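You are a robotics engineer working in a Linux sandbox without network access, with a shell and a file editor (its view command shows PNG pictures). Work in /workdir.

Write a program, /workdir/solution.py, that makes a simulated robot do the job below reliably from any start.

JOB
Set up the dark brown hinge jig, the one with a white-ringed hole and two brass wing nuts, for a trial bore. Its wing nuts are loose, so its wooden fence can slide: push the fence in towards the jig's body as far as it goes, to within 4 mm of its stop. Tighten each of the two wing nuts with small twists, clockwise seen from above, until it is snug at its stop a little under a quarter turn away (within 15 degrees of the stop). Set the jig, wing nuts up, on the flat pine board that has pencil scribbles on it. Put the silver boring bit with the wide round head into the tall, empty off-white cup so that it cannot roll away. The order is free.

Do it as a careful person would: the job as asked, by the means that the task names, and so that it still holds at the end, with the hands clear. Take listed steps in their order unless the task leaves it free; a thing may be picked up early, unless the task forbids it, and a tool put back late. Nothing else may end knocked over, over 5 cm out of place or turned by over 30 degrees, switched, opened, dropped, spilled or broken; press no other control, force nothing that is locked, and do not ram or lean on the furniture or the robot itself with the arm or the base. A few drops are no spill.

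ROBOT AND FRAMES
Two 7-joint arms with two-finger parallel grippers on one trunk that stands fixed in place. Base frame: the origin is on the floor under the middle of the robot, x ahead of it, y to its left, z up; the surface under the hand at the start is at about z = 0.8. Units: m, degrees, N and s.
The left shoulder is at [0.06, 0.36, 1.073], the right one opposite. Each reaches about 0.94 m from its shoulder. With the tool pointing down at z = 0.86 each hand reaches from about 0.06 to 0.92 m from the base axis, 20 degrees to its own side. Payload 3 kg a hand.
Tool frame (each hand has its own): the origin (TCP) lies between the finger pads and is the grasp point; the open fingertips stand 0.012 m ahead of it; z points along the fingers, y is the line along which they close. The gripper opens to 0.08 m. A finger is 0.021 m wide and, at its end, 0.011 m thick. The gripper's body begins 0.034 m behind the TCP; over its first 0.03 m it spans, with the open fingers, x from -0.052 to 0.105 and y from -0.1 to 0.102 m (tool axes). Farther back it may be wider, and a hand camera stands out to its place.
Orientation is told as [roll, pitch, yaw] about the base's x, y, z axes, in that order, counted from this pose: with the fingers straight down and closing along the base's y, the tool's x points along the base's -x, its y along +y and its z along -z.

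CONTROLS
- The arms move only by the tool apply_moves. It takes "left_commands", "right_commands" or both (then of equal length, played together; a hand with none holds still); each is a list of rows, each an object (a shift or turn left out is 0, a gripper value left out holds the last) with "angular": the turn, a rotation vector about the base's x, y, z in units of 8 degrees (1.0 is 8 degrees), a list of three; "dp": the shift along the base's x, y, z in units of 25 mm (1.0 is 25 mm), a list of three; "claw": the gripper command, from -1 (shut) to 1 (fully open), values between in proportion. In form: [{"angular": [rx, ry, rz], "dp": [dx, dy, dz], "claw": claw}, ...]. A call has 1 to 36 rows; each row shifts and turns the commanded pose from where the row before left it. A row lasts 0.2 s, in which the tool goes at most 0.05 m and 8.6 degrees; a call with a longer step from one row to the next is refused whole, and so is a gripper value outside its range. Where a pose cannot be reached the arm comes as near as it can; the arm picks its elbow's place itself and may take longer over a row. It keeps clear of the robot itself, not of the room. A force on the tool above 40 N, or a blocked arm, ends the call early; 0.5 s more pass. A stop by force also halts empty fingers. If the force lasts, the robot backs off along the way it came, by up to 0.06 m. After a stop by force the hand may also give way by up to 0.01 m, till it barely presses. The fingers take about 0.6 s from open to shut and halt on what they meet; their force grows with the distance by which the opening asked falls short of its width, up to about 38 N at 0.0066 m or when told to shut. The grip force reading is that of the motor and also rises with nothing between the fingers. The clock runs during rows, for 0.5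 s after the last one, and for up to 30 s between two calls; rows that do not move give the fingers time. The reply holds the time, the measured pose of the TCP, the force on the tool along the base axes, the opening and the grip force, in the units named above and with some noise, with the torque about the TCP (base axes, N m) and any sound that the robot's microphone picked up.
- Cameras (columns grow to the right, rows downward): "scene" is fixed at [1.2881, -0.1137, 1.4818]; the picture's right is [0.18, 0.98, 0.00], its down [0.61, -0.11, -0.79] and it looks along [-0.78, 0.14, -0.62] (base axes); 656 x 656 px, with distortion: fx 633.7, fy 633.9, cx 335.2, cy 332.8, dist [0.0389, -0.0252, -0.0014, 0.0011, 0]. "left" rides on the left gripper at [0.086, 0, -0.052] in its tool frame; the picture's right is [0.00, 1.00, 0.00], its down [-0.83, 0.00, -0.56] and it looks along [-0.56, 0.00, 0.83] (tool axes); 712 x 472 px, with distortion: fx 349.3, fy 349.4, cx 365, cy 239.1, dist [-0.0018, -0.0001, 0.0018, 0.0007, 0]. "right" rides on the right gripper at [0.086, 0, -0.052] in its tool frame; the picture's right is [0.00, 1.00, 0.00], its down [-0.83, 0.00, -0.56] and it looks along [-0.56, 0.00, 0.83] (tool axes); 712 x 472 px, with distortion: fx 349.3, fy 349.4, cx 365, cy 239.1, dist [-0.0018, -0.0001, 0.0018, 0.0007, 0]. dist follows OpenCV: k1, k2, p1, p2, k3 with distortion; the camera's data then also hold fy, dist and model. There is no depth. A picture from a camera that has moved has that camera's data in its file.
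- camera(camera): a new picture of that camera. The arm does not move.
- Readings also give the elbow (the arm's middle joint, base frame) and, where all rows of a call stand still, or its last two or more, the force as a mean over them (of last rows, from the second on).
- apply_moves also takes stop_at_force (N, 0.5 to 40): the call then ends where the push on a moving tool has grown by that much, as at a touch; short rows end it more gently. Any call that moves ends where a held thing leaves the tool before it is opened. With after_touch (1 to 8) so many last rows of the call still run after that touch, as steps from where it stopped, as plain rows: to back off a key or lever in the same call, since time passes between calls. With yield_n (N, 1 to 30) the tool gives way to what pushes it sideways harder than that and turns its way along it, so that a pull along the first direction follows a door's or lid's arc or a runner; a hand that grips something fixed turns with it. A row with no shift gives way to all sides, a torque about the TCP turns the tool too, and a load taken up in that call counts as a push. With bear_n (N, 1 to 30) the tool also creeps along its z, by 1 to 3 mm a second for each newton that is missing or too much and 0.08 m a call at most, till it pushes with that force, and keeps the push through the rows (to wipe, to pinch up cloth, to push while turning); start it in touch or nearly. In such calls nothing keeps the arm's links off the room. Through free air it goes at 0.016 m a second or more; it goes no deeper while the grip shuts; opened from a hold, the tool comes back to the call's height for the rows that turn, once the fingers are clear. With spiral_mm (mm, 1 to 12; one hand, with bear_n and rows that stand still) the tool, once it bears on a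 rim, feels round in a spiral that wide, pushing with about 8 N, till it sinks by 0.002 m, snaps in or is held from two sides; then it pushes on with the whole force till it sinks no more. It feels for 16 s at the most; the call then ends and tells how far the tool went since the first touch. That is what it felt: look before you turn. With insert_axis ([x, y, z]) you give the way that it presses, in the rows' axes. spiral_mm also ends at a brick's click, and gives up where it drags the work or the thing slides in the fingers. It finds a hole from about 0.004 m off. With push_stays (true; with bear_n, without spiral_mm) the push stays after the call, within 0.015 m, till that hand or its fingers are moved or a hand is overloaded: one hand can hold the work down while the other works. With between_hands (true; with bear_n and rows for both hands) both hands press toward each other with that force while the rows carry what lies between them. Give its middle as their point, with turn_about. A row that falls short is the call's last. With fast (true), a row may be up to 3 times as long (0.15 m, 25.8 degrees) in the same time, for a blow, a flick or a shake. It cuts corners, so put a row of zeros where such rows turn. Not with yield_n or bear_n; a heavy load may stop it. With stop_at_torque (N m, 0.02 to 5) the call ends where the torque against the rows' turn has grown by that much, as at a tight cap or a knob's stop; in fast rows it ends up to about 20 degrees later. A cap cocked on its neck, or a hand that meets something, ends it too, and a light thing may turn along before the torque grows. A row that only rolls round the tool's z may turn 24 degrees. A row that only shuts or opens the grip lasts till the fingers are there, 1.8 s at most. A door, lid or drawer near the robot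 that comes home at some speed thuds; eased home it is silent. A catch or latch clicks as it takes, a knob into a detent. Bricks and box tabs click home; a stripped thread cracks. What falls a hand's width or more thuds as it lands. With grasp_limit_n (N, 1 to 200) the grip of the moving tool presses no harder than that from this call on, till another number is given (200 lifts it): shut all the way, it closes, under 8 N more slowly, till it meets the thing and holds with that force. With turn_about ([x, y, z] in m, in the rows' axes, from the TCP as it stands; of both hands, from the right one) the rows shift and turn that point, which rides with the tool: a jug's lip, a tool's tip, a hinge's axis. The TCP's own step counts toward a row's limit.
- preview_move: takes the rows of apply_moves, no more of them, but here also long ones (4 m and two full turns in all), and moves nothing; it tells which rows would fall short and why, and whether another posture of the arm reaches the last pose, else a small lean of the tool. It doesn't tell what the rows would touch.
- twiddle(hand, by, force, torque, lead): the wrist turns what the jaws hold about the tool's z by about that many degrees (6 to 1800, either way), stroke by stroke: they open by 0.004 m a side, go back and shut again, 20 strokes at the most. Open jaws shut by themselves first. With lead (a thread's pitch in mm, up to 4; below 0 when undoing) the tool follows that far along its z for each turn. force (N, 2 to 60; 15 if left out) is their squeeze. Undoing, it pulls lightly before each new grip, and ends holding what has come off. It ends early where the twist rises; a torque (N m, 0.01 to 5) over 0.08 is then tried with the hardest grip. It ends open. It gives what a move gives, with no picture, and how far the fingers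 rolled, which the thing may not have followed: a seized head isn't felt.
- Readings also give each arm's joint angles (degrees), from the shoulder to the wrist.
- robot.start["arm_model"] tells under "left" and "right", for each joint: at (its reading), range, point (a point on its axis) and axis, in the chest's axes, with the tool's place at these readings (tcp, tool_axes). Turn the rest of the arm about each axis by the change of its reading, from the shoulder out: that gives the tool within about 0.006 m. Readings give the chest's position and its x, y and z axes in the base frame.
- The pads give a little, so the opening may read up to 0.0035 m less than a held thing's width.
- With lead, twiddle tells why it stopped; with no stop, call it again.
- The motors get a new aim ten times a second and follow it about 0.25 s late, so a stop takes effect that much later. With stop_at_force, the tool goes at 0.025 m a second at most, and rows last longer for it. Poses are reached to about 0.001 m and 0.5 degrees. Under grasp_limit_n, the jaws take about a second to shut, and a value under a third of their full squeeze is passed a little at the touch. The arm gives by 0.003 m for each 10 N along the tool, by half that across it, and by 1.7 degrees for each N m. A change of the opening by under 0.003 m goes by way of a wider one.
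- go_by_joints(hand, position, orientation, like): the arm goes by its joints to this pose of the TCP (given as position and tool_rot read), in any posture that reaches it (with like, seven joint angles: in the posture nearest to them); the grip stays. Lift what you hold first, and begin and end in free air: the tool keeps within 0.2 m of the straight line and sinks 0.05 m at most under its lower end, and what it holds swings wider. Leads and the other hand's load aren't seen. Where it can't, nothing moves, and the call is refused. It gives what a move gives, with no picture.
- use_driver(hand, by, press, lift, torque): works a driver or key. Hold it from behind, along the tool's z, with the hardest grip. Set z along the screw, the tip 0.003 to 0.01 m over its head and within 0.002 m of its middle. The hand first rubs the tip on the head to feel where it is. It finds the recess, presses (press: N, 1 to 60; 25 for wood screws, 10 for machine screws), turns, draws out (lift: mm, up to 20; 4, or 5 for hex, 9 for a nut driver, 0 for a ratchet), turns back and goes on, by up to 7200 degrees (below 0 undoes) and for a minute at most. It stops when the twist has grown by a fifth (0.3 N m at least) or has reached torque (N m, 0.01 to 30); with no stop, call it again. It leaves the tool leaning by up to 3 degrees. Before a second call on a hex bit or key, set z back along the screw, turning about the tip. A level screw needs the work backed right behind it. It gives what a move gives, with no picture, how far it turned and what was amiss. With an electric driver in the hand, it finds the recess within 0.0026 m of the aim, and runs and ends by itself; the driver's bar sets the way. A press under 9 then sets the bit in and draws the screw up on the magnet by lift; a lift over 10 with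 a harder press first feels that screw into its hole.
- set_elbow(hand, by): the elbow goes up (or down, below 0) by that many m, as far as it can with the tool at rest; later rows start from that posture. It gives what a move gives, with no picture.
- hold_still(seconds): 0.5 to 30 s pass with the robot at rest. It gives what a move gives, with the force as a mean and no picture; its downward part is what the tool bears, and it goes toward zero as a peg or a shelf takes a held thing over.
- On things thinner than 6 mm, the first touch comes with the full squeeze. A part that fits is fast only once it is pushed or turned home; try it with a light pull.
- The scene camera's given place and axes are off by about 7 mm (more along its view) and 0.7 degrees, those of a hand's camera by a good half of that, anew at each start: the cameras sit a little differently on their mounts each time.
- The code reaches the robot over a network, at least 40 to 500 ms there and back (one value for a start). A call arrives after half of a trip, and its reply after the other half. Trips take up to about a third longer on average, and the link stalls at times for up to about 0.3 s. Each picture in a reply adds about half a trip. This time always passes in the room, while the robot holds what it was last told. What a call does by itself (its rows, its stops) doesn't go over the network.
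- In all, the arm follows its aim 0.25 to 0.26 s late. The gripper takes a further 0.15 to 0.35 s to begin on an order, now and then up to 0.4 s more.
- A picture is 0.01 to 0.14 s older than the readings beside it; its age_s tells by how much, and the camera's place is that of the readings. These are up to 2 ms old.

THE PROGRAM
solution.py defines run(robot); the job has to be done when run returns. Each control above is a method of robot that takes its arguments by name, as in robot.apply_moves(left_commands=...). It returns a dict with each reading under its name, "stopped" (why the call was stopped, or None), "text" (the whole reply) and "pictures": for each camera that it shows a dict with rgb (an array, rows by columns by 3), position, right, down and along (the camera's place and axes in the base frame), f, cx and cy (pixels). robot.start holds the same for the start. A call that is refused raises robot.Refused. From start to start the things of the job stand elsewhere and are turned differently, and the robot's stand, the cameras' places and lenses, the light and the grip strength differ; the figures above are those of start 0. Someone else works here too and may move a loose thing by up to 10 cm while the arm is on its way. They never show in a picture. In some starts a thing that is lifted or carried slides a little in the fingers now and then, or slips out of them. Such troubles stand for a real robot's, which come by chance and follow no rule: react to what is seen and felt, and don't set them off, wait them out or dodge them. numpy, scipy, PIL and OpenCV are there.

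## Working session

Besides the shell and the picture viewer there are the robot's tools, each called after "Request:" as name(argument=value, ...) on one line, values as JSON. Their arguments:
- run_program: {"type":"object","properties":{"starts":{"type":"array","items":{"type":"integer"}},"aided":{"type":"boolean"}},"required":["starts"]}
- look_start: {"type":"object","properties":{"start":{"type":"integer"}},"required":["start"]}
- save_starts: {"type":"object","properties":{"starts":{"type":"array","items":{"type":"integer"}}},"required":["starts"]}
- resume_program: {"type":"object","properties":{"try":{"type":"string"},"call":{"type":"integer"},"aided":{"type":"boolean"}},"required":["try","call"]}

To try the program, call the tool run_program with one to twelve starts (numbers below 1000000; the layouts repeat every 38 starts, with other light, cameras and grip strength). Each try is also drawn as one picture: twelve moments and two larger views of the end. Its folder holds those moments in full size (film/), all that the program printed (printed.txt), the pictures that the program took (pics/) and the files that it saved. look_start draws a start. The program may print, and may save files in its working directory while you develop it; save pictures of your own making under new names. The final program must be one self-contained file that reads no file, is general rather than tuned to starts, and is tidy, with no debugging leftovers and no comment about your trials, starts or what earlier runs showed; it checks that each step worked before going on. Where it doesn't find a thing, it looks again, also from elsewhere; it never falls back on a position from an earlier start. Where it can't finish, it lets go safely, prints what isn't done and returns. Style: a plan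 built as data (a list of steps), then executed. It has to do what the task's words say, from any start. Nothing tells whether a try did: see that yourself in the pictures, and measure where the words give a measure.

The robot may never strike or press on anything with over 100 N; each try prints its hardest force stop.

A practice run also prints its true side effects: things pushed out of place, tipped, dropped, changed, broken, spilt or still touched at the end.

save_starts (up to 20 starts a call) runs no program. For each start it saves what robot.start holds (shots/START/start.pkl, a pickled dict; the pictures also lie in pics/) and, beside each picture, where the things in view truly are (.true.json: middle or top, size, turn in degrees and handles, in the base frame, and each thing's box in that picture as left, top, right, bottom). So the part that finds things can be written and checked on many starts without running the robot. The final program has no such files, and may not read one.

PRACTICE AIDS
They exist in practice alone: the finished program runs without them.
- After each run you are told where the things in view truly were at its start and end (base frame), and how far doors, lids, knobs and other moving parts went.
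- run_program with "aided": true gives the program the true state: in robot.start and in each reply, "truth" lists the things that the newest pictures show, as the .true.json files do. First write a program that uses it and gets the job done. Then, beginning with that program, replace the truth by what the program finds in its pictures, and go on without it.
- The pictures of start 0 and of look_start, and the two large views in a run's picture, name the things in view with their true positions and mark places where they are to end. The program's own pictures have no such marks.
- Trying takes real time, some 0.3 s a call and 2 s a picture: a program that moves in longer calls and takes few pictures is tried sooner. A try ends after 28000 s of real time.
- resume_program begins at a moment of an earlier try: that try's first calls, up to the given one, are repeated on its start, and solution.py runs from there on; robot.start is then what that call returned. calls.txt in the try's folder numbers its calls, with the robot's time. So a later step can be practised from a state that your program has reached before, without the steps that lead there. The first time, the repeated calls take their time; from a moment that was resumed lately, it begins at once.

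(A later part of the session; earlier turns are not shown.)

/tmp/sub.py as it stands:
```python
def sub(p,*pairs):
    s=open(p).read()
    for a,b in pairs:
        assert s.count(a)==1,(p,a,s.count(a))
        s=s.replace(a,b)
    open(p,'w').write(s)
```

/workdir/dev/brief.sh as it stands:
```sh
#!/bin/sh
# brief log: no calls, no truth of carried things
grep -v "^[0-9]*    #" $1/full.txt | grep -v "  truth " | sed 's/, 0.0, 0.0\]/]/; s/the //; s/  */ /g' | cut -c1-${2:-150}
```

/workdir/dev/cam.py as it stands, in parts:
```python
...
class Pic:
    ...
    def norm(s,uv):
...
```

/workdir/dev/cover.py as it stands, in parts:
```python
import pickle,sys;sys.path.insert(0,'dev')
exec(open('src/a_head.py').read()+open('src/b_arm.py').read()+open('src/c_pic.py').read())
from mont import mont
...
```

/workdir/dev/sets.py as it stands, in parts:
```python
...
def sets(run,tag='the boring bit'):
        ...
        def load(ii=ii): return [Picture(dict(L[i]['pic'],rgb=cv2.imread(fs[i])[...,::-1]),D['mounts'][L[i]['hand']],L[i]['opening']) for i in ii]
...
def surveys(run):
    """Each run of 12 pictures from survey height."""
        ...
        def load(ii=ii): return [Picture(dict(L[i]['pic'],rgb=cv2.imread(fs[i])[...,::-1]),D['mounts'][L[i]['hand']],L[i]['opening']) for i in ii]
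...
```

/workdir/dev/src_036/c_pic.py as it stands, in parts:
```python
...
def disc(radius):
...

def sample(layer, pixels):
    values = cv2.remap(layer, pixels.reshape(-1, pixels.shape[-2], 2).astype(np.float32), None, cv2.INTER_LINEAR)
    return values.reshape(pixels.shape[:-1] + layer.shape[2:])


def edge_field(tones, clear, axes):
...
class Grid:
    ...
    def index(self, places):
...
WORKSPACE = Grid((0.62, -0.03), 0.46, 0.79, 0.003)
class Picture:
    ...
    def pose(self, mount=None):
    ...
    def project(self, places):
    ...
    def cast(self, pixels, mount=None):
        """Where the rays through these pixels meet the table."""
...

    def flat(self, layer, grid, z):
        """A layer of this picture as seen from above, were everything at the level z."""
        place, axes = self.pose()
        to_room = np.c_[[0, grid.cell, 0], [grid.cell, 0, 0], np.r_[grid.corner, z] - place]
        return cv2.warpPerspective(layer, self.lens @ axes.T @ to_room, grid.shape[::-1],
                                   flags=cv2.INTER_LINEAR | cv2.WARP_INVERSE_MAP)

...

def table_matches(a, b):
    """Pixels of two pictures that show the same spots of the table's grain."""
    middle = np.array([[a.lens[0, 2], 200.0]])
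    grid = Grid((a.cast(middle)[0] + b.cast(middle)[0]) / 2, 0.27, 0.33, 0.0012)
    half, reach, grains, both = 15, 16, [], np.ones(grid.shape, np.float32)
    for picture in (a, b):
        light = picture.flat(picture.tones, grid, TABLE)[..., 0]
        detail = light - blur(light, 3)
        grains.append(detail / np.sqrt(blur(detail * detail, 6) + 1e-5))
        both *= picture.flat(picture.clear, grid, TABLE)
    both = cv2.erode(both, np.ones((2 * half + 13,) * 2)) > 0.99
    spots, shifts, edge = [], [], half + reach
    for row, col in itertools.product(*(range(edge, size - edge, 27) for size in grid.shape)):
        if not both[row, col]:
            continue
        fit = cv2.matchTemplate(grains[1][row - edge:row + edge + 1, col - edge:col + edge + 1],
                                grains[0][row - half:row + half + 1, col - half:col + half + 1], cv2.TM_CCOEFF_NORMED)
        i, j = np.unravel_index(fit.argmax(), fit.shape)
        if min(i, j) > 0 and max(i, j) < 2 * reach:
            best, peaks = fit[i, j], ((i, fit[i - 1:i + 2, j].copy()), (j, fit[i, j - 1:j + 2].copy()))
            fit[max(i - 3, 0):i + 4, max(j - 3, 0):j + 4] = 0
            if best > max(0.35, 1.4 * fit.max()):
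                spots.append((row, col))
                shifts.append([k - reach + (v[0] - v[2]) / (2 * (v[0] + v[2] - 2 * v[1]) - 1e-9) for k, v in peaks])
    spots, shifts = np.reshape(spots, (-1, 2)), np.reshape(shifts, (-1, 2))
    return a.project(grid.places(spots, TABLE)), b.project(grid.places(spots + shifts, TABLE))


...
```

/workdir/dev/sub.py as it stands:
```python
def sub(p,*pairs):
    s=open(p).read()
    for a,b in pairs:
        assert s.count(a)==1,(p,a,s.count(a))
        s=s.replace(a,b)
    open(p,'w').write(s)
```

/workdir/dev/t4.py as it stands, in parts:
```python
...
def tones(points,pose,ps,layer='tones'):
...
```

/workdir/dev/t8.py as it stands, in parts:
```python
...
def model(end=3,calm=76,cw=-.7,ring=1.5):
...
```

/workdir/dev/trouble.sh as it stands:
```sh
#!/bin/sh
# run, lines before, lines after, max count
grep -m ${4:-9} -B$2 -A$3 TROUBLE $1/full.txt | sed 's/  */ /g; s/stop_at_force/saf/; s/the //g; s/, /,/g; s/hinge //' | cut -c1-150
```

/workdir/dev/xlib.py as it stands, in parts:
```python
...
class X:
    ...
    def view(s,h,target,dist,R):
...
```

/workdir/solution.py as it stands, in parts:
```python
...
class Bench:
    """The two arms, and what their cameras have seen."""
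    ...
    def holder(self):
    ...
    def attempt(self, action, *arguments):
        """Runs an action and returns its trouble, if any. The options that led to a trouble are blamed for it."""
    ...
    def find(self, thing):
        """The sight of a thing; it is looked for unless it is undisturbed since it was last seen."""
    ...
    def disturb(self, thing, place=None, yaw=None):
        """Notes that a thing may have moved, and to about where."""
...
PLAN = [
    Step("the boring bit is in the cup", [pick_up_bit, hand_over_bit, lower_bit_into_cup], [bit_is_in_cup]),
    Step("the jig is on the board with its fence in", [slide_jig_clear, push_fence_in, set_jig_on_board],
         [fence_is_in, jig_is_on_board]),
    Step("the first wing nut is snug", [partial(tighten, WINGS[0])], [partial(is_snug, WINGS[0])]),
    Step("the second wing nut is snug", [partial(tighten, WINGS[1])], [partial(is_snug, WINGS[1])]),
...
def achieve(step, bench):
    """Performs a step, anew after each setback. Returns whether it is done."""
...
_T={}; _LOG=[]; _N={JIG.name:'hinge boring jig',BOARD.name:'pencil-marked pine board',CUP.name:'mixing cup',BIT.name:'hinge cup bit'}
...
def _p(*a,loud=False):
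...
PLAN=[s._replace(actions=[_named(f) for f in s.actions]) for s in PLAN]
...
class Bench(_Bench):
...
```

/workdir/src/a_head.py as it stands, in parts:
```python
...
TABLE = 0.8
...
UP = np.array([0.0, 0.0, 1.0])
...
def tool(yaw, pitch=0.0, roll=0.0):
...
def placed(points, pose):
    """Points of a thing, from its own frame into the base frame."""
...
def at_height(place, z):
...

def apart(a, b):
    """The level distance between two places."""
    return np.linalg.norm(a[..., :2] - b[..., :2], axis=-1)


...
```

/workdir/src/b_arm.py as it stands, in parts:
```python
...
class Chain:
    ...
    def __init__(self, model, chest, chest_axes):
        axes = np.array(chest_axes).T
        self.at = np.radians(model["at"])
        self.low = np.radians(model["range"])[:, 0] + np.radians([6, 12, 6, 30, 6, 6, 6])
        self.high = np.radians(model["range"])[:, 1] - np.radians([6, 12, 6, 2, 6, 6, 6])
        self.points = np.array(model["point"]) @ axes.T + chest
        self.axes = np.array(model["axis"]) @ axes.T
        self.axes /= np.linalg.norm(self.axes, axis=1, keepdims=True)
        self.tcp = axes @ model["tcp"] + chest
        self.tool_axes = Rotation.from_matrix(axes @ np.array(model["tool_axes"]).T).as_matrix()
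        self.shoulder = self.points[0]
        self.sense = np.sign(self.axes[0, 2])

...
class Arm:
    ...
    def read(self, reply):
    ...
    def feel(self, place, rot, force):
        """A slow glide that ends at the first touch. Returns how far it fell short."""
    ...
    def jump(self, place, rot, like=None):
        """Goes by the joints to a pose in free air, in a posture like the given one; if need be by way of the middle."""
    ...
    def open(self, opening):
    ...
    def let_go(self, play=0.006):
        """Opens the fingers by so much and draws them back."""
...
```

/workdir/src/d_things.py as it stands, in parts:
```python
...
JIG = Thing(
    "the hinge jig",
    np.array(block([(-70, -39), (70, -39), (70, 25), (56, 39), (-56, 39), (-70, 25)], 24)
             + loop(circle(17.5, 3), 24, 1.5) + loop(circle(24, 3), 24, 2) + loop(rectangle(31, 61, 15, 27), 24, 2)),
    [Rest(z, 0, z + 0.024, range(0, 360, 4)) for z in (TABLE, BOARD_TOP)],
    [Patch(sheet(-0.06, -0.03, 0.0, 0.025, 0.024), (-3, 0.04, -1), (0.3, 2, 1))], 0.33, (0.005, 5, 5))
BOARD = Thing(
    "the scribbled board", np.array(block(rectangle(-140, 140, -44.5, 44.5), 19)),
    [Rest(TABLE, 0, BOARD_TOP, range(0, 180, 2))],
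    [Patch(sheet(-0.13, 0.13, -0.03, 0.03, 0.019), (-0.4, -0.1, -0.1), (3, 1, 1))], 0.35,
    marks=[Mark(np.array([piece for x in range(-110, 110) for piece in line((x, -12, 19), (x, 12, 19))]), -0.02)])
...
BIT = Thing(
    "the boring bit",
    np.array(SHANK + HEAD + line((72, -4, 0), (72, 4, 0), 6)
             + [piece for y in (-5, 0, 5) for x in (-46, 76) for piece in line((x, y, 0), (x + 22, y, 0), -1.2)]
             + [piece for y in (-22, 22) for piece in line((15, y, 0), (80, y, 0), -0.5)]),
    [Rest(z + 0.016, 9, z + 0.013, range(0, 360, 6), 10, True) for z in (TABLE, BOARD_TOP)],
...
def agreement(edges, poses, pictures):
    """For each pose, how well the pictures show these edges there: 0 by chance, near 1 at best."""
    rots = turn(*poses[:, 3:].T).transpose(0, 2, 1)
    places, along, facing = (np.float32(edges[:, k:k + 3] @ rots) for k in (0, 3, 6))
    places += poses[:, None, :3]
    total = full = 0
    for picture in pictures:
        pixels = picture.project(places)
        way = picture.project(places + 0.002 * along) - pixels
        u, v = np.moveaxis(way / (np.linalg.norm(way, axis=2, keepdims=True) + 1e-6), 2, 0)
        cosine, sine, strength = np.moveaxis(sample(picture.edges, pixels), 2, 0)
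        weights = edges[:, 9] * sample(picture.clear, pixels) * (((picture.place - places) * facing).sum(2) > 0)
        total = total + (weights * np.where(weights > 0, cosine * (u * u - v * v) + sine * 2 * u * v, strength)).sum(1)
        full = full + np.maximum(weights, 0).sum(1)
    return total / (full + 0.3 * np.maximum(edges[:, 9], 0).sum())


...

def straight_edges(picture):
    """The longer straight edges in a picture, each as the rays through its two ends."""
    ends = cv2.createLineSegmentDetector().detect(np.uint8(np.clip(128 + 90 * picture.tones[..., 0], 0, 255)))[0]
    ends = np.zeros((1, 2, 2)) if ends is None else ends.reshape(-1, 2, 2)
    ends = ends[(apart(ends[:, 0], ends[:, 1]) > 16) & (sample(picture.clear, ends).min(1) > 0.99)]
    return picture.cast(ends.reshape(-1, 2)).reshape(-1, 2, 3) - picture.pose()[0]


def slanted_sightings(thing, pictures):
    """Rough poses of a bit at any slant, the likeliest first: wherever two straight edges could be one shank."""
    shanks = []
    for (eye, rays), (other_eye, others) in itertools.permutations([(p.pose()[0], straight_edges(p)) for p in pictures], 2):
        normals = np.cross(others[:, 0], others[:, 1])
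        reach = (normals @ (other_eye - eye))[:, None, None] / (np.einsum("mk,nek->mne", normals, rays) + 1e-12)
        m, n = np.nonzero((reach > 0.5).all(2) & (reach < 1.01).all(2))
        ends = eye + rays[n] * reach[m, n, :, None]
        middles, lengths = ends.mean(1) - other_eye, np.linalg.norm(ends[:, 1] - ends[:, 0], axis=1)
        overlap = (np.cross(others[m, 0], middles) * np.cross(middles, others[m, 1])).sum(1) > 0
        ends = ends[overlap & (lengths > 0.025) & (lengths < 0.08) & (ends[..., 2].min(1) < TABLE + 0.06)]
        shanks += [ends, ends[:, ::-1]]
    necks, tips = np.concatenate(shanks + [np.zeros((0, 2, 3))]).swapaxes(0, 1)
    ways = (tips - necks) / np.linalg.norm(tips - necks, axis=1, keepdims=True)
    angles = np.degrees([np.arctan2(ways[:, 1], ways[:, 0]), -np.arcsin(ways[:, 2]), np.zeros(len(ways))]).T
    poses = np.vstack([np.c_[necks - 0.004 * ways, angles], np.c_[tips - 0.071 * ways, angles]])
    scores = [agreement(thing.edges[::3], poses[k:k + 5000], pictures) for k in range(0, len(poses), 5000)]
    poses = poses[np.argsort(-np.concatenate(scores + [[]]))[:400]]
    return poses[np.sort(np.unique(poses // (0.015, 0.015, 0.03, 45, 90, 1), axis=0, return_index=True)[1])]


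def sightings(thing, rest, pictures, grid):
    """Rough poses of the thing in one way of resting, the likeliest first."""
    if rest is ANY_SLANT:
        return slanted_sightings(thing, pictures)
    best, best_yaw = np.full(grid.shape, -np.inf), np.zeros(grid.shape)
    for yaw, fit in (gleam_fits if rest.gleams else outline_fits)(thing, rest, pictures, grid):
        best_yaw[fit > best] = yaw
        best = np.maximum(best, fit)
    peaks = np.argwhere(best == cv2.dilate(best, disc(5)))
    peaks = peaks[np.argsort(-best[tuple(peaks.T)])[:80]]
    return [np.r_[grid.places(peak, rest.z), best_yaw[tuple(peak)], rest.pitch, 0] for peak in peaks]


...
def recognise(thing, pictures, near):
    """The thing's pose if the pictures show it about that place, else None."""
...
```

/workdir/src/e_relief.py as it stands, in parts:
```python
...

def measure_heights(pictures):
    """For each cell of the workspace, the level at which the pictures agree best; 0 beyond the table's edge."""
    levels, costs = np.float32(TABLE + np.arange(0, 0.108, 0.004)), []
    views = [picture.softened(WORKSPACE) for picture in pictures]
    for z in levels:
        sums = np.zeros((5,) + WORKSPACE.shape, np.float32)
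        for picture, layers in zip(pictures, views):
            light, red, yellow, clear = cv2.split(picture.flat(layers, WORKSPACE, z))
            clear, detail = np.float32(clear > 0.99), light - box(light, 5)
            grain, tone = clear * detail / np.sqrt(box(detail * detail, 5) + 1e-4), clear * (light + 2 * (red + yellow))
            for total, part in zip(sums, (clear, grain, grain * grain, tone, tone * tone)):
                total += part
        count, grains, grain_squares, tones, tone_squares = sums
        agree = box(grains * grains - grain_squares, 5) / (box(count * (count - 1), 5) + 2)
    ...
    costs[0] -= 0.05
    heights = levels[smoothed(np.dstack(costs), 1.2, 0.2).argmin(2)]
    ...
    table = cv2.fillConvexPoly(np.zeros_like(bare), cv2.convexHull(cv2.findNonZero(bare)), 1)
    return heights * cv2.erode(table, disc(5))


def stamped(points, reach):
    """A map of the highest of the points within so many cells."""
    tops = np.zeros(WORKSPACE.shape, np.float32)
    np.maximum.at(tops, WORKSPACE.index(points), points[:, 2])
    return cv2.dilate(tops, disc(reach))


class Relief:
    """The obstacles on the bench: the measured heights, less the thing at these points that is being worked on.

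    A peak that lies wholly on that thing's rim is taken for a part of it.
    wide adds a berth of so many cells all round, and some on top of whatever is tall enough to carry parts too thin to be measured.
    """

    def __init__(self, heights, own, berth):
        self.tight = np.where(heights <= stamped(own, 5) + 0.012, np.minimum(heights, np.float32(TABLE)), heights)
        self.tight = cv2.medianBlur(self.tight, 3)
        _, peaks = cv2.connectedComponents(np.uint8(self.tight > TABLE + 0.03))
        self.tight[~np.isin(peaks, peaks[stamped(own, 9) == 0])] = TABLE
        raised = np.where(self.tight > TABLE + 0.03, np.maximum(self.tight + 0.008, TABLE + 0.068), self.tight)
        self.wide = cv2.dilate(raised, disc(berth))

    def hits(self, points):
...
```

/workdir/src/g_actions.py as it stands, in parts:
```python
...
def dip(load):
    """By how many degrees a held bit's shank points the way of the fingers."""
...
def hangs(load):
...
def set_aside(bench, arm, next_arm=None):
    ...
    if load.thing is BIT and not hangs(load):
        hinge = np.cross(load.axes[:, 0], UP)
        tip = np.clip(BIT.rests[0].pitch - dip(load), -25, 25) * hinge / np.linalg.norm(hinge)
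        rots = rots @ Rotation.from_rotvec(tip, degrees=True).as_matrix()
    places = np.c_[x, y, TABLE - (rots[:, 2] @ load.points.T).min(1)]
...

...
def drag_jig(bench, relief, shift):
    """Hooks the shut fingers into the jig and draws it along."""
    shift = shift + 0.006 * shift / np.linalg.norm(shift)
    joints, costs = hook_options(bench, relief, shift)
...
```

Request:
resume_program(try="036_start188", call=92, aided=true)

```text
start 188: the program ran to its end; ended at 881 s after 292 calls; force stops 0; side effects: none; picture: runs/037_start188/film.png
truly, at the start (base frame, m): jig fence middle [0.848, 0.044, 0.813], slid to 0.02 (shut 0.0, open 0.02); jig right wing cam middle [0.861, 0.119, 0.833], turned to 80.0 degrees (shut 0.0, open 80.0); jig left wing cam middle [0.775, 0.067, 0.833], turned to 80.0 degrees (shut 0.0, open 80.0); hinge boring jig middle [0.808, 0.109, 0.812], turned 31.0 degrees; pencil-marked pine board middle [0.504, -0.105, 0.809], turned 110.0 degrees; hinge cup bit middle [0.366, -0.132, 0.818], turned 117.0 degrees; mixing cup middle [0.375, 0.39, 0.845], turned -150.0 degrees; left long clamp screw handle middle [0.651, -0.168, 0.852], turned to 0.0 degrees (shut -3888.0, open 216.0); left long clamp clutch tab middle [0.689, -0.133, 0.853], turned to -0.0 degrees (shut 0.0, open 9.0); left long clamp sliding jaw middle [0.704, -0.116, 0.853], slid to 0.8765 (shut 0.068, open 1.0); left long clamp swivel pad middle [0.758, -0.174, 0.852], slid to 0.0 (shut -0.027, open 0.002); corner block middle [0.834, -0.184, 0.838], turned -90.0 degrees; copper nail middle [0.565, 0.39, 0.846], slid to 0.0 (shut -0.012, open 0.02); steel nail middle [0.565, 0.26, 0.846], slid to 0.0 (shut -0.012, open 0.02);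 pine block with nails middle [0.565, 0.32, 0.819], turned -90.0 degrees; sander switch middle [0.705, 0.359, 0.857], slid to 0.0 (shut 0.0, open 0.016)
truly, at the end (base frame, m): jig fence middle [0.458, -0.13, 0.832], slid to 0.0 (shut 0.0, open 0.02); jig right wing cam middle [0.506, -0.17, 0.852], turned to -0.0 degrees (shut 0.0, open 80.0); jig left wing cam middle [0.484, -0.073, 0.852], turned to 4.7 degrees (shut 0.0, open 80.0); hinge boring jig middle [0.513, -0.117, 0.831], turned -77.0 degrees; pencil-marked pine board middle [0.504, -0.105, 0.809], turned 110.0 degrees; hinge cup bit middle [0.381, 0.388, 0.844], turned -14.0 degrees; mixing cup middle [0.375, 0.39, 0.845], turned -150.0 degrees; battery pack middle [0.524, -0.806, 0.826], turned -90.0 degrees; pine scrap middle [0.59, -0.68, 0.809], turned -20.0 degrees; pine scrap middle [0.56, 0.55, 0.809], turned -120.0 degrees
truly, parts that move: jig fence slides from 0 (shut) to 20 (open) mm: 20 at the start, -0 to 20 on the way, 0 at the end; jig right wing cam turns from 0 (shut) to 80 (open) degrees: 80 at the start, 0 to 80 on the way, -0 at the end; jig left wing cam turns from 0 (shut) to 80 (open) degrees: 80 at the start, 4.7 to 80 on the way, 4.7 at the end; left long clamp screw handle turns from -3888 (shut) to 216 (open) degrees: 0 at the start, 0 to 0 on the way, -0 at the end; left long clamp clutch tab turns from 0 (shut) to 9 (open) degrees: -0 at the start, -0 to -0 on the way, -0 at the end; left long clamp sliding jaw slides from 68 (shut) to 1000 (open) mm: 876.5 at the start, 876.5 to 876.8 on the way, 876.8 at the end; left long clamp swivel pad slides from -27 (shut) to 2 (open) mm: 0 at the start, 0 to 0 on the way, -0 at the end; copper nail slides from -12 (shut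) to 20 (open) mm: 0 at the start, 0 to 0 on the way, 0 at the end
Setback: the jig did not come down on the board.
Done: the boring bit is in the cup; the jig is on the board with its fence in; the first wing nut is snug; the second wing nut is snug.
881 real 983 cpu 202
```

```bash
cd /workdir && sh dev/brief.sh runs/037_start188 130 | head -40; sh dev/trouble.sh runs/037_start188 5 1 1; awk '/ACTION tighten/{n++} n==2' runs/037_start188/full.txt | cut -c1-170 | head -24
```

```text
276 see tall cup 0.68 [0.376, 0.389, 0.8, -6.429] clutter 0.099 err [ 1. -0.8 -0. ] 0.0
276 ACTION pick_up_bit
316 see boring bit 0.43 [0.487, 0.204, 0.816, 74.685, 9.0, 0.0] err [-0.6 -0.1 22. ] 9.7
316 choose boring bit [0, 72] of (2, 78) 4.70 first 22.79
351 choose a bare spot [11] of (300,) 1.18 first 1.92
380 see boring bit 0.36 [0.358, 0.167, 0.816, 90.167, 9.0, 0.0] err [-1.8 0.3 22. ] 9.2
380 choose boring bit [1, 0] of (2, 78) 0.75 first 1.84
421 ACTION hand_over_bit
421 choose a place to hand bit over [22] of (78,) 0.52 first 1.94
450 ACTION lower_bit_into_cup
450 choose tall cup [55] of (60,) 0.61 first 0.82
453 glance tall cup 0.44 moved 0.9 err [ 0.2 -0.5 -0. ] 0.0
475 see tall cup 0.70 [0.376, 0.39, 0.8, -2.267] clutter 0.546 err [ 0.7 -0.4 -0. ] 0.0
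491 see hinge jig 0.71 [0.808, 0.109, 0.8, 31.243] gap 0.0200 wings [80.0, 81.0] true [0.02, 80.0, 80.0] err [-0.2 0.4 -0. ] 0.2
491 ACTION slide_jig_clear
519 see scribbled board 0.77 [0.504, -0.104, 0.8, 110.208] err [-0.3 0.5 -0. ] 0.2
519 choose hinge jig [72] of (169,) 1.30 first 23.66
519 choose hinge jig [0, 0, 0] of (2, 2, 96) 0.14 first 0.14
546 glance hinge jig 0.56 moved 1.0 err [ 0.9 0.2 -0. ] 0.4
570 see hinge jig 0.72 [0.768, 0.136, 0.8, 34.556] gap 0.0200 wings [80.0, 80.0] true [0.02, 80.0, 80.0] err [ 0.9 0. -0. ] -0.4
570 choose hinge jig [0] of (169,) 0.46 first 0.46
570 ACTION push_fence_in
570 choose hinge jig [0, 0, 0] of (2, 2, 1) 0.46 first 0.46
587 glance hinge jig 0.61 moved 0.4 err [ 1.3 -0. -0. ] -0.3
602 ACTION set_jig_on_board
602 choose scribbled board [52] of (72,) 0.55 first 4.88
627 glance scribbled board 0.49 moved 1.1 err [-0.3 -0.6 -0. ] 0.2
629 TROUBLE jig did not come down on the board
629 choose a bare spot [4] of (300,) 0.90 first 1.04
662 see hinge jig 0.78 [0.396, -0.219, 0.8, 299.254] gap 0.0000 wings [79.0, 80.0] true [0.0001, 80.0, 80.0] err [ 0.5 0.6 -0. ] 0
674 see scribbled board 0.74 [0.504, -0.105, 0.8, 110.23] err [-0.2 0.2 -0. ] 0.2
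674 ACTION slide_jig_clear
674 choose hinge jig [0] of (169,) 0.71 first 0.71
674 ACTION push_fence_in
674 choose hinge jig [0, 0, 0] of (2, 2, 1) 0.71 first 0.71
695 glance hinge jig 0.64 moved 1.4 err [ 0.7 -0.7 -0. ] 0.2
710 ACTION set_jig_on_board
710 choose scribbled board [56] of (72,) 0.25 first 4.14
725 glance scribbled board 0.38 moved 0.8 err [-0. -0.6 -0. ] 0.1
746 see hinge jig 0.72 [0.513, -0.117, 0.819, 290.29] gap 0.0000 wings [81.0, 80.0] true [-0.0, 80.0, 80.0] err [0.4 0.2 0. ] 0.3
623 #167 apply l 25 {'saf': 10} [0.468,-0.1171,0.9013] [-0.3,0.0,-69.6] F [-0.9,0.0,-3.5] o 0.0534 
626 #168 go_by r 0 [0.4077,-0.4222,1.1725] [-0.1,-21.8,73.0] F [0.3,-0.2,0.8] o 0.0449 
627 glance scribbled board 0.49 moved 1.1 err [-0.3 -0.6 -0. ] 0.2
629 truth boring jig [0.507,-0.103,0.883] -70.0 -> [0.508,-0.102,0.868] -69.0 0
629 #171 apply l 15 {'saf': 6} [0.4689,-0.1171,0.886] [0.6,-0.1,-69.4] F [-0.2,0.0,-2.8] o 0.0534 stopped in row 5 (left hand): force on tool changed 
629 TROUBLE jig did not come down on board
629 choose a bare spot [4] of (300,) 0.90 first 1.04
799 ACTION tighten
799  choose the wing nut [1, 1] of (2, 2) 0.12 first 0.27
818    #256 apply r 1  [0.4874, -0.0646, 1.0292] [17.8, 10.0, -150.1] F [-0.5, 0.7, 0.1] o 0.0238  
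820    #257 go_by r 0  [0.505, -0.1715, 0.9859] [-0.2, -0.1, 163.5] F [1.4, 0.1, 0.3] o 0.0238  
821  glance the hinge jig 0.60 moved 0.5 err [0.7 0.6 0. ] 0.0
822    #260 apply r 4  [0.5043, -0.1708, 0.9151] [0.0, 0.0, 163.7] F [-1.1, 0.2, 0.7] o 0.0238  
825    #261 apply r 11 {'stop_at_force': 6} [0.5037, -0.1708, 0.8649] [0.0, 0.0, 163.7] F [-0.2, 0.4, 0.4] o 0.0238  
827    #262 apply r 1  [0.5037, -0.1709, 0.8651] [0.0, 0.0, 164.2] F [-0.8, -0.4, 0.3] o 0.0039  
829    #263 apply r 5  [0.5039, -0.171, 0.8653] [0.1, 0.0, 139.0] F [-0.9, -0.4, -0.4] o 0.0039  
831    #264 apply r 1  [0.5043, -0.1708, 0.8657] [0.1, 0.0, 139.0] F [-0.6, 0.1, 0.4] o 0.0158  
832    #265 apply r 1  [0.5045, -0.1707, 0.8657] [0.1, 0.0, 139.0] F [0.7, 0.1, -0.6] o 0.004  
834    #266 apply r 6  [0.5046, -0.1708, 0.8657] [0.0, 0.0, 113.7] F [0.4, -0.1, -0.5] o 0.004  
836    #267 apply r 1  [0.5046, -0.1708, 0.8657] [0.0, 0.0, 113.8] F [0.1, 0.2, 0.6] o 0.0157  
837    #268 apply r 1  [0.5046, -0.1708, 0.8657] [0.0, 0.0, 113.8] F [-0.3, 0.1, 0.8] o 0.0038  
840    #269 apply r 11 {'bear_n': 20} [0.5056, -0.1699, 0.8655] [-0.3, -0.1, 82.6] F [-5.0, -1.6, 19.9] o 0.0038  
841    #270 apply r 1  [0.5056, -0.17, 0.8655] [-0.3, 0.0, 82.7] F [0.7, 1.2, -0.1] o 0.0159  
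843    #271 apply r 7  [0.5041, -0.1711, 0.9067] [-0.3, 0.0, 82.2] F [-0.4, 0.0, -0.1] o 0.0159  
845    #272 apply r 4  [0.5048, -0.1709, 0.9704] [-0.3, 0.0, 82.2] F [0.6, -1.0, -0.7] o 0.0159  
846    #273 go_by r 0  [0.4859, -0.0733, 1.0312] [0.2, 26.2, 119.8] F [0.2, -0.4, 0.5] o 0.0159  
850    #276 go_by r 0  [0.4582, -0.0927, 1.0288] [-17.9, 10.2, 59.9] F [0.6, 0.8, 0.1] o 0.0159  
855    #279 go_by r 0  [0.5161, -0.0586, 1.0291] [18.2, 10.1, 179.9] F [0.5, -0.1, 0.2] o 0.0159  
856  see the hinge jig 0.72 [0.513, -0.117, 0.819, 282.752, 0.0, 0.0] gap 0.0000 wings [5.0, 0.0] true [0.0, 4.7, -0.0] err [ 0.4 -0.4  0. ] -0.2
865    #282 go_by r 0  [0.3259, -0.7004, 1.1452] [0.2, 0.7, -45.7] F [-0.6, -0.4, -0.9] o 0.0159  
868    #283 go_by l 0  [0.43, 0.3902, 1.0866] [0.1, 26.0, -0.2] F [-0.6, 0.3, 0.4] o 0.0638  
```

View /workdir/runs/037_start188/film.png

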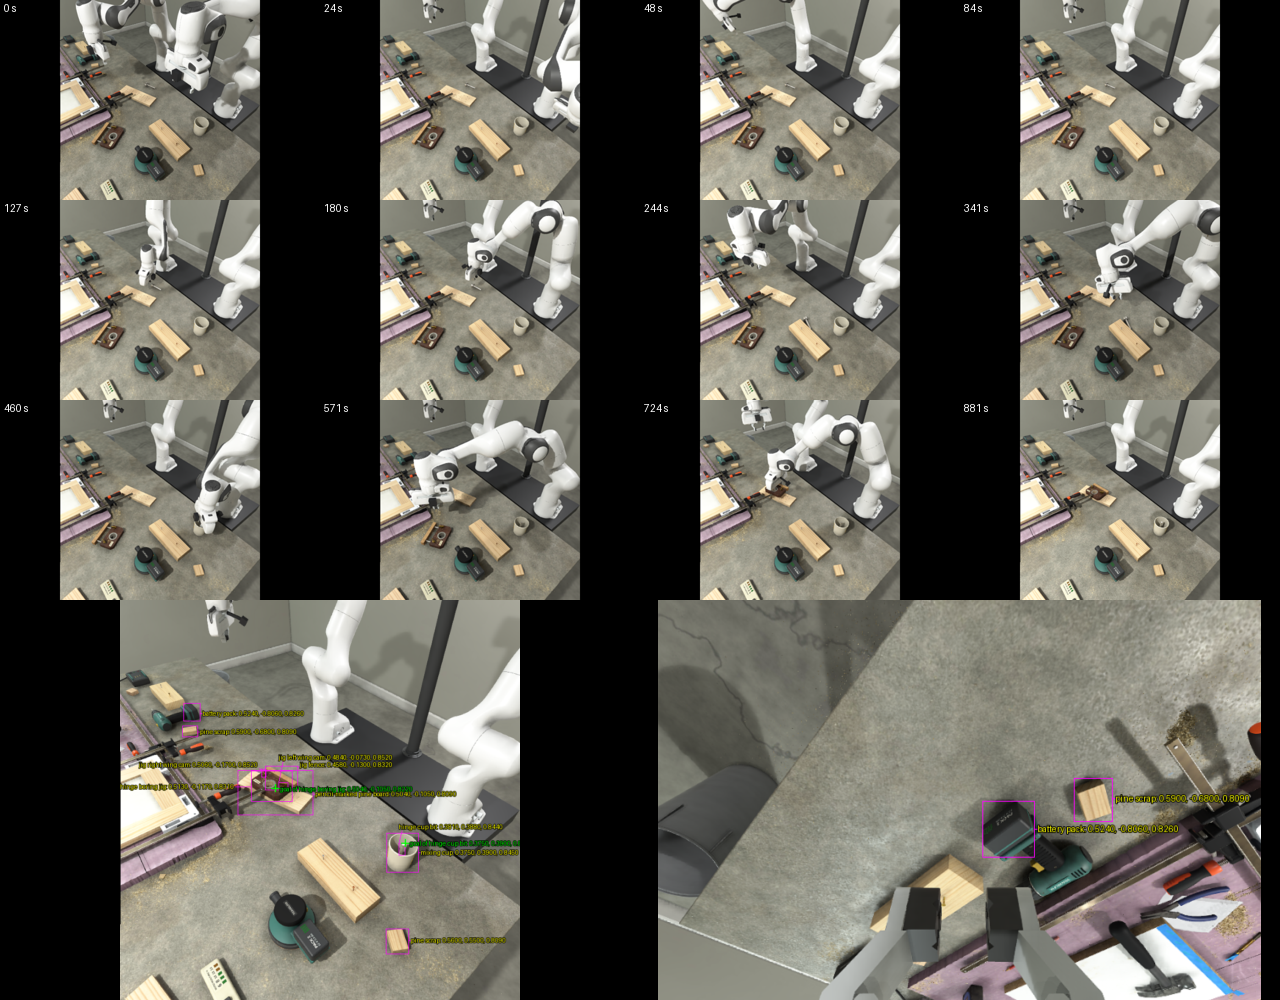

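```bash
cd /workdir && cat > dev/bars.py <<'E'
import sys,time; sys.path.insert(0,'/workdir/dev')
from sets import *
def straight_lines(pictures):
    lines=[np.zeros((0,2,3))]
    for (eye, rays), (other_eye, others) in itertools.permutations([(p.pose()[0], straight_edges(p)) for p in pictures], 2):
        normals = np.cross(others[:, 0], others[:, 1])
        reach = (normals @ (other_eye - eye))[:, None, None] / (np.einsum("mk,nek->mne", normals, rays) + 1e-12)
        m, n = np.nonzero((reach > 0.5).all(2) & (reach < 1.01).all(2))
        ends = eye + rays[n] * reach[m, n, :, None]
        middles = ends.mean(1) - other_eye
        lines.append(ends[(np.cross(others[m, 0], middles) * np.cross(middles, others[m, 1])).sum(1) > 0])
    return np.concatenate(lines)
def bars(pictures):
    L=straight_lines(pictures); d=L[:,1]-L[:,0]
    L=L[(np.abs(d[:,2])<.005)&(np.linalg.norm(d,axis=1)>.03)&(np.abs(L[:,0,2]-TABLE-.065)<.035)]
    pts=np.float32(np.linspace(L[:,0],L[:,1],30,axis=1)); tot=cnt=0
    for p in pictures:
        px=p.project(pts); way=px[:,-1:]-px[:,:1]; u,v=np.moveaxis(way/(np.linalg.norm(way,axis=2,keepdims=True)+1e-6),2,0)
        c,s,_=np.moveaxis(sample(p.edges,px),2,0)
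        tot=tot+(c*(u*u-v*v)+s*2*u*v)*sample(p.clear,px); cnt=cnt+sample(p.clear,px)
    return pts,tot.mean(1)/(cnt.mean(1)+2),cnt.mean(1)
if __name__=='__main__':
  ims=[]
  for run in sys.argv[2:]:
    P=next(surveys(run))[0]()+next(sets(run,'the scribbled board'))[0]()
    H=measure_heights(P); t=time.time(); pts,sc,cnt=bars(P); print(run,len(pts),time.time()-t,np.round(np.sort(sc)[::-1][[0,10,50,100,200]],2))
    B=stamped(pts[(sc>float(sys.argv[1]))].reshape(-1,3),1)
    col=lambda m:cv2.applyColorMap(np.clip((m-.8)/.11*255,0,255).astype(np.uint8),cv2.COLORMAP_TURBO)
    im=col(H); new=B>np.maximum(H,TABLE)+.015; im[new]=(255,255,255); ims.append(im)
  cv2.imwrite('/tmp/a.png',np.vstack([np.hstack(ims[i:i+2]) for i in range(0,len(ims),2)]))
E
python3 dev/bars.py .42 036_start188 031_start152 035_start173 036_start185 035_start180 036_start184
```

```text
036_start188 701 0.8592996597290039 [0.67 0.64 0.55 0.49 0.41]
031_start152 597 0.8136718273162842 [0.57 0.54 0.45 0.38 0.29]
035_start173 420 0.799626350402832 [0.61 0.57 0.47 0.42 0.34]
036_start185 646 0.5497245788574219 [0.62 0.55 0.47 0.42 0.34]
035_start180 426 0.6200172901153564 [0.59 0.56 0.46 0.39 0.32]
036_start184 336 0.5687837600708008 [0.57 0.52 0.4  0.29 0.18]
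```

View /tmp/a.png

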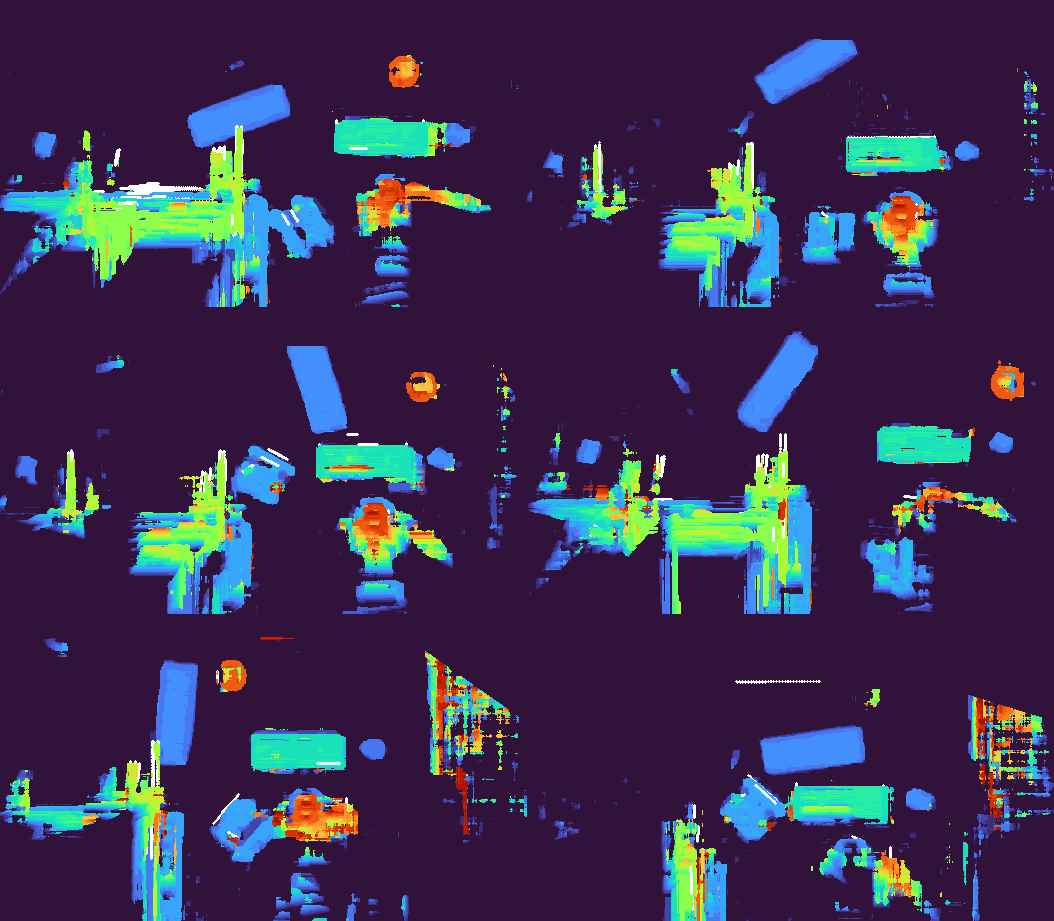

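```bash
cd /workdir && python3 - <<'E'
import sys; sys.path.insert(0,'/tmp')
from sub import sub
sub('dev/bars.py',('''    B=stamped(pts[(sc>float(sys.argv[1]))].reshape(-1,3),1)''','''    joined=(np.abs(cv2.dilate(cv2.medianBlur(np.float32(H),5),disc(3))[WORKSPACE.index(pts)]-pts[...,2])<.012).any(1)
    B=stamped(pts[(sc>float(sys.argv[1]))&joined&(pts[:,0,2]>.846)].reshape(-1,3),1)'''),
('''    P=next(surveys(run))[0]()+next(sets(run,'the scribbled board'))[0]()''','''    P=next(surveys(run))[0]()+next(sets(run,'the scribbled board'))[0]()+next(sets(run,'the hinge jig'))[0]()'''),
('''print(run,len(pts),time.time()-t,np.round(np.sort(sc)[::-1][[0,10,50,100,200]],2))''','pass'),('ims.append(im)','ims.append(im[60:,100:440])'),('i+2]) for i in range(0,len(ims),2)','i+4]) for i in range(0,len(ims),4)'))
E
python3 dev/bars.py .42 036_start188 031_start152 035_start173 036_start185 035_start180 036_start184 035_start177 035_start178 035_start179 035_start182 036_start186 036_start189 034_start157 034_start160 034_start167 031_start130
```

```text
(no output)
```

View /tmp/a.png

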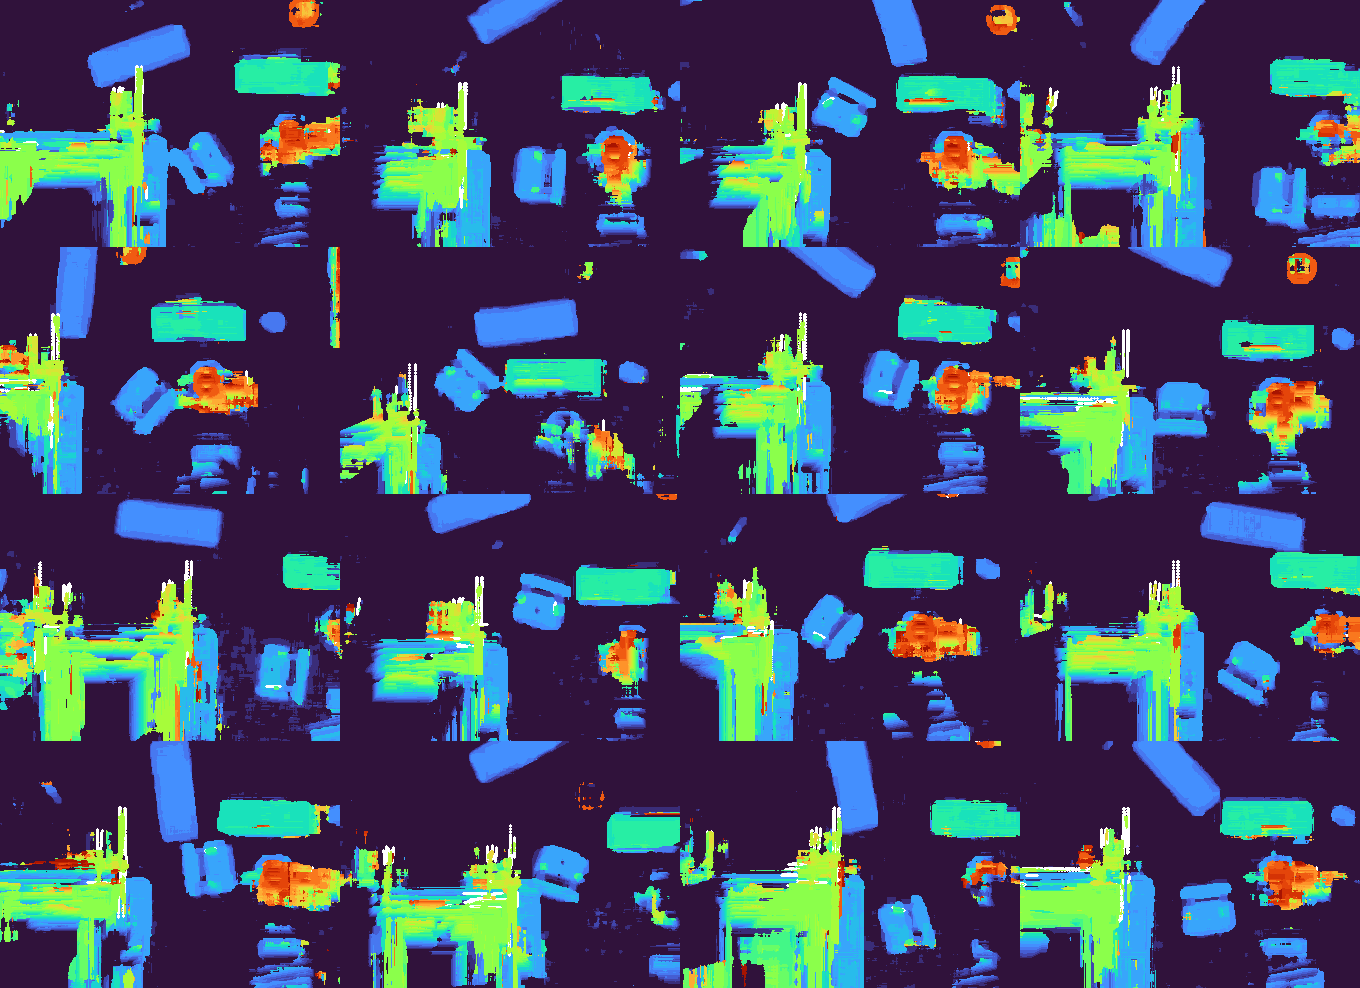

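```bash
cd /workdir && cat > /tmp/e.py <<'E'
import sys,re; sys.path.insert(0,'/tmp')
from sub import sub
s=open('src/d_things.py').read()
a=s.index('def straight_edges'); b=s.index('def sightings(')
s=s[:a]+'''def slanted_sightings(thing, pictures):
    """Rough poses of a bit at any slant, the likeliest first: wherever a straight edge could belong to its shank."""
    ends = straight_lines(pictures)
    lengths = np.linalg.norm(ends[:, 1] - ends[:, 0], axis=1)
    ends = ends[(lengths > 0.025) & (lengths < 0.08) & (ends[..., 2].min(1) < TABLE + 0.06)]
    necks, tips = np.concatenate([ends, ends[:, ::-1]]).swapaxes(0, 1)
    ways = unit(tips - necks)
    angles = np.degrees([np.arctan2(ways[:, 1], ways[:, 0]), -np.arcsin(ways[:, 2]), np.zeros(len(ways))]).T
    poses = np.vstack([np.c_[necks - 0.004 * ways, angles], np.c_[tips - 0.071 * ways, angles]])
    scores = [agreement(thing.edges[::3], poses[k:k + 5000], pictures) for k in range(0, len(poses), 5000)]
    poses = poses[np.argsort(-np.concatenate(scores + [[]]))[:400]]
    return poses[np.sort(np.unique(poses // (0.015, 0.015, 0.03, 45, 90, 1), axis=0, return_index=True)[1])]


'''+s[b:]
open('src/d_things.py','w').write(s)
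sub('src/d_things.py',
('''        pixels = picture.project(places)
        way = picture.project(places + 0.002 * along) - pixels
        u, v = np.moveaxis(way / (np.linalg.norm(way, axis=2, keepdims=True) + 1e-6), 2, 0)
        cosine, sine, strength = np.moveaxis(sample(picture.edges, pixels), 2, 0)
        weights = edges[:, 9] * sample(picture.clear, pixels) * (((picture.place - places) * facing).sum(2) > 0)
        total = total + (weights * np.where(weights > 0, cosine * (u * u - v * v) + sine * 2 * u * v, strength)).sum(1)
''','''        fit, strength, clear = picture.edges_at(places, along)
        weights = edges[:, 9] * clear * (((picture.place - places) * facing).sum(2) > 0)
        total = total + (weights * np.where(weights > 0, fit, strength)).sum(1)
'''))
sub('src/a_head.py',
('''def apart(a, b):''','''def unit(vectors):
    return vectors / (np.linalg.norm(vectors, axis=-1, keepdims=True) + 1e-9)


def apart(a, b):'''))
sub('src/c_pic.py',
('''def sample(layer, pixels):
    values = cv2.remap(layer, pixels.reshape(-1, pixels.shape[-2], 2).astype(np.float32), None, cv2.INTER_LINEAR)
    return values.reshape(pixels.shape[:-1] + layer.shape[2:])
''','''def sample(layer, pixels):
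    rows = pixels.reshape(-1, pixels.shape[-2], 2).astype(np.float32)
    values = cv2.remap(layer, rows, None, cv2.INTER_LINEAR) if len(rows) else np.zeros(0)
    return values.reshape(pixels.shape[:-1] + layer.shape[2:])
'''),
('''    def flat(self, layer, grid, z):''','''    def edges_at(self, places, ways):
        """For each place: how well an edge there runs the given way, its strength, and whether it is in view."""
        pixels = self.project(places)
        u, v = np.moveaxis(unit(self.project(places + 0.002 * ways) - pixels), -1, 0)
        cosine, sine, strength = np.moveaxis(sample(self.edges, pixels), -1, 0)
        return cosine * (u * u - v * v) + sine * 2 * u * v, strength, sample(self.clear, pixels)

    def straight_edges(self):
        """The longer straight edges, each as the rays from the camera through its two ends to the table."""
        ends = cv2.createLineSegmentDetector().detect(np.uint8(np.clip(128 + 90 * self.tones[..., 0], 0, 255)))[0]
        ends = np.reshape([] if ends is None else ends, (-1, 2, 2))
        ends = ends[(apart(ends[:, 0], ends[:, 1]) > 16) & (sample(self.clear, ends).min(1) > 0.99)]
        return self.cast(ends.reshape(-1, 2)).reshape(-1, 2, 3) - self.pose()[0]

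    def flat(self, layer, grid, z):'''),
('''def table_matches(a, b):''','''def straight_lines(pictures):
    """The two ends of each line above the table that a straight edge in one picture and one in another could be."""
    views, lines = [(picture.pose()[0], picture.straight_edges()) for picture in pictures], [np.zeros((0, 2, 3))]
    for (eye, rays), (other_eye, others) in itertools.permutations(views, 2):
        normals = np.cross(others[:, 0], others[:, 1])
        reach = (normals @ (other_eye - eye))[:, None, None] / (np.einsum("mk,nek->mne", normals, rays) + 1e-12)
        m, n = np.nonzero((reach > 0.5).all(2) & (reach < 1.01).all(2))
        ends = eye + rays[n] * reach[m, n, :, None]
        middles = ends.mean(1) - other_eye
        lines.append(ends[(np.cross(others[m, 0], middles) * np.cross(middles, others[m, 1])).sum(1) > 0])
    return np.concatenate(lines)


def table_matches(a, b):'''))
sub('src/e_relief.py',
('''def measure_heights(pictures):''','''def stamped(points, reach):
    """A map of the highest of the points within so many cells."""
    tops = np.zeros(WORKSPACE.shape, np.float32)
    np.maximum.at(tops, WORKSPACE.index(points), points[:, 2])
    return cv2.dilate(tops, disc(reach))


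def jutting_bars(pictures, heights):
    """Points on level bars that stand out from something tall; they have too little texture for anything but edges."""
    starts, ends = straight_lines(pictures).swapaxes(0, 1)
    level = (np.abs(starts - ends)[:, 2] < 0.005) & (apart(starts, ends) > 0.03)
    points = np.linspace(starts, ends, 30, axis=1)[level & (np.abs(starts[:, 2] - TABLE - 0.073) < 0.027)]
    solid = cv2.dilate(cv2.medianBlur(heights, 5), disc(3))
    points = points[(np.abs(solid[WORKSPACE.index(points)] - points[..., 2]) < 0.012).any(1)]
    total, count = 0, 2
    for picture in pictures:
        fit, _, clear = picture.edges_at(points, unit(points[:, -1:] - points[:, :1]))
        total, count = total + (fit * clear).mean(1), count + clear.mean(1)
    return points[total / count > 0.42].reshape(-1, 3)


def measure_heights(pictures):'''),
('''    return heights * cv2.erode(table, disc(5))


def stamped(points, reach):
    """A map of the highest of the points within so many cells."""
    tops = np.zeros(WORKSPACE.shape, np.float32)
    np.maximum.at(tops, WORKSPACE.index(points), points[:, 2])
    return cv2.dilate(tops, disc(reach))
''','''    return np.maximum(heights, stamped(jutting_bars(pictures, heights), 1)) * cv2.erode(table, disc(5))
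'''))
sub('src/g_actions.py',
('''        hinge = np.cross(load.axes[:, 0], UP)
        tip = np.clip(BIT.rests[0].pitch - dip(load), -25, 25) * hinge / np.linalg.norm(hinge)
''','''        tip = np.clip(BIT.rests[0].pitch - dip(load), -25, 25) * unit(np.cross(load.axes[:, 0], UP))
'''),
('''    shift = shift + 0.006 * shift / np.linalg.norm(shift)''','''    shift = shift + 0.006 * unit(shift)'''))
sub('src/b_arm.py',
('''        self.axes = np.array(model["axis"]) @ axes.T
        self.axes /= np.linalg.norm(self.axes, axis=1, keepdims=True)
''','''        self.axes = unit(np.array(model["axis"]) @ axes.T)
'''))
E
python3 /tmp/e.py && ./build.sh dev && cat > /tmp/p.py <<'E'
import sys,time; sys.path.insert(0,'/workdir/dev')
from sets import *
run='036_start188'
P=next(surveys(run))[0]()+next(sets(run,'the scribbled board'))[0]()+next(sets(run,'the hinge jig'))[0]()
t=time.time(); H=measure_heights(P); print(time.time()-t,H.dtype,np.round(H[124:131,236:243],3))
print(jutting_bars(P[:1],H).shape, slanted_sightings(BIT,P[:1]).shape)
P=list(sets(run))[2][0](); print(recognise(BIT,P,np.array([.48,.12,.8])))
for p in P: p.clear[:]=0
print(recognise(BIT,P,np.array([.48,.12,.8])),recognise(JIG,P,np.array([.48,.12,.8])))
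E
python3 /tmp/p.py
cat > dev/exp_drop.py <<'E'

def exp(bench):
    dice=np.random.default_rng(int(1000*abs(bench.arms[0].place[0])))
    def go(*fs):
        for f in fs:
            _p('ACTION',f.__name__); f(bench)
    for i in range(5):
        def one():
            b=bench.find(BOARD).pose
            go(pick_up_bit)
            arm=bench.holder()
            n=np.array(_T['pine block with nails']['centre'])
            if i%2==0: p=n+(-.045+dice.uniform(-.03,.01),dice.uniform(-.1,.1),0); yaw=dice.uniform(-50,50)+180*(dice.random()<.3); z=.87
            elif i==1: p=placed((dice.uniform(-.1,.1),dice.uniform(-.02,.02),0),b); yaw=b[3]+90+dice.uniform(-40,40); z=.85
            else: p=placed((dice.uniform(-.1,.1),-.055,0),b); yaw=b[3]+90+dice.uniform(-40,40); z=.85
            arm.jump(at_height(p,1.02),tool(yaw)); arm.feel(at_height(p,z+(.05 if hangs(arm.load) else 0)),tool(yaw),3)
            bench.disturb(BIT,at_height(arm.place,.816)); arm.let_go(.016); _p('DROPPED',_T['hinge cup bit'])
        for _ in range(3):
            if bench.attempt(one) is None: break
            bench.attempt(free_hands,bench)
    print(achieve(PLAN[0],bench))
def _run(robot): exp(Bench(robot))
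E
cat dev/exp_drop.py >> solution.py
```

```text
1641 solution.py
6.142314195632935 float32 [[0.82  0.82  0.82  0.82  0.82  0.82  0.82 ]
 [0.852 0.857 0.82  0.82  0.82  0.857 0.82 ]
 [0.857 0.857 0.857 0.82  0.857 0.857 0.857]
 [0.857 0.857 0.857 0.82  0.857 0.857 0.857]
 [0.857 0.857 0.857 0.856 0.857 0.857 0.857]
 [0.857 0.857 0.857 0.856 0.857 0.857 0.857]
 [0.857 0.857 0.857 0.856 0.857 0.857 0.857]]
(0, 3) (0, 6)
[  0.50455001   0.17057064   0.82073233  38.48918494 -38.37100427
   0.        ]
None None
```

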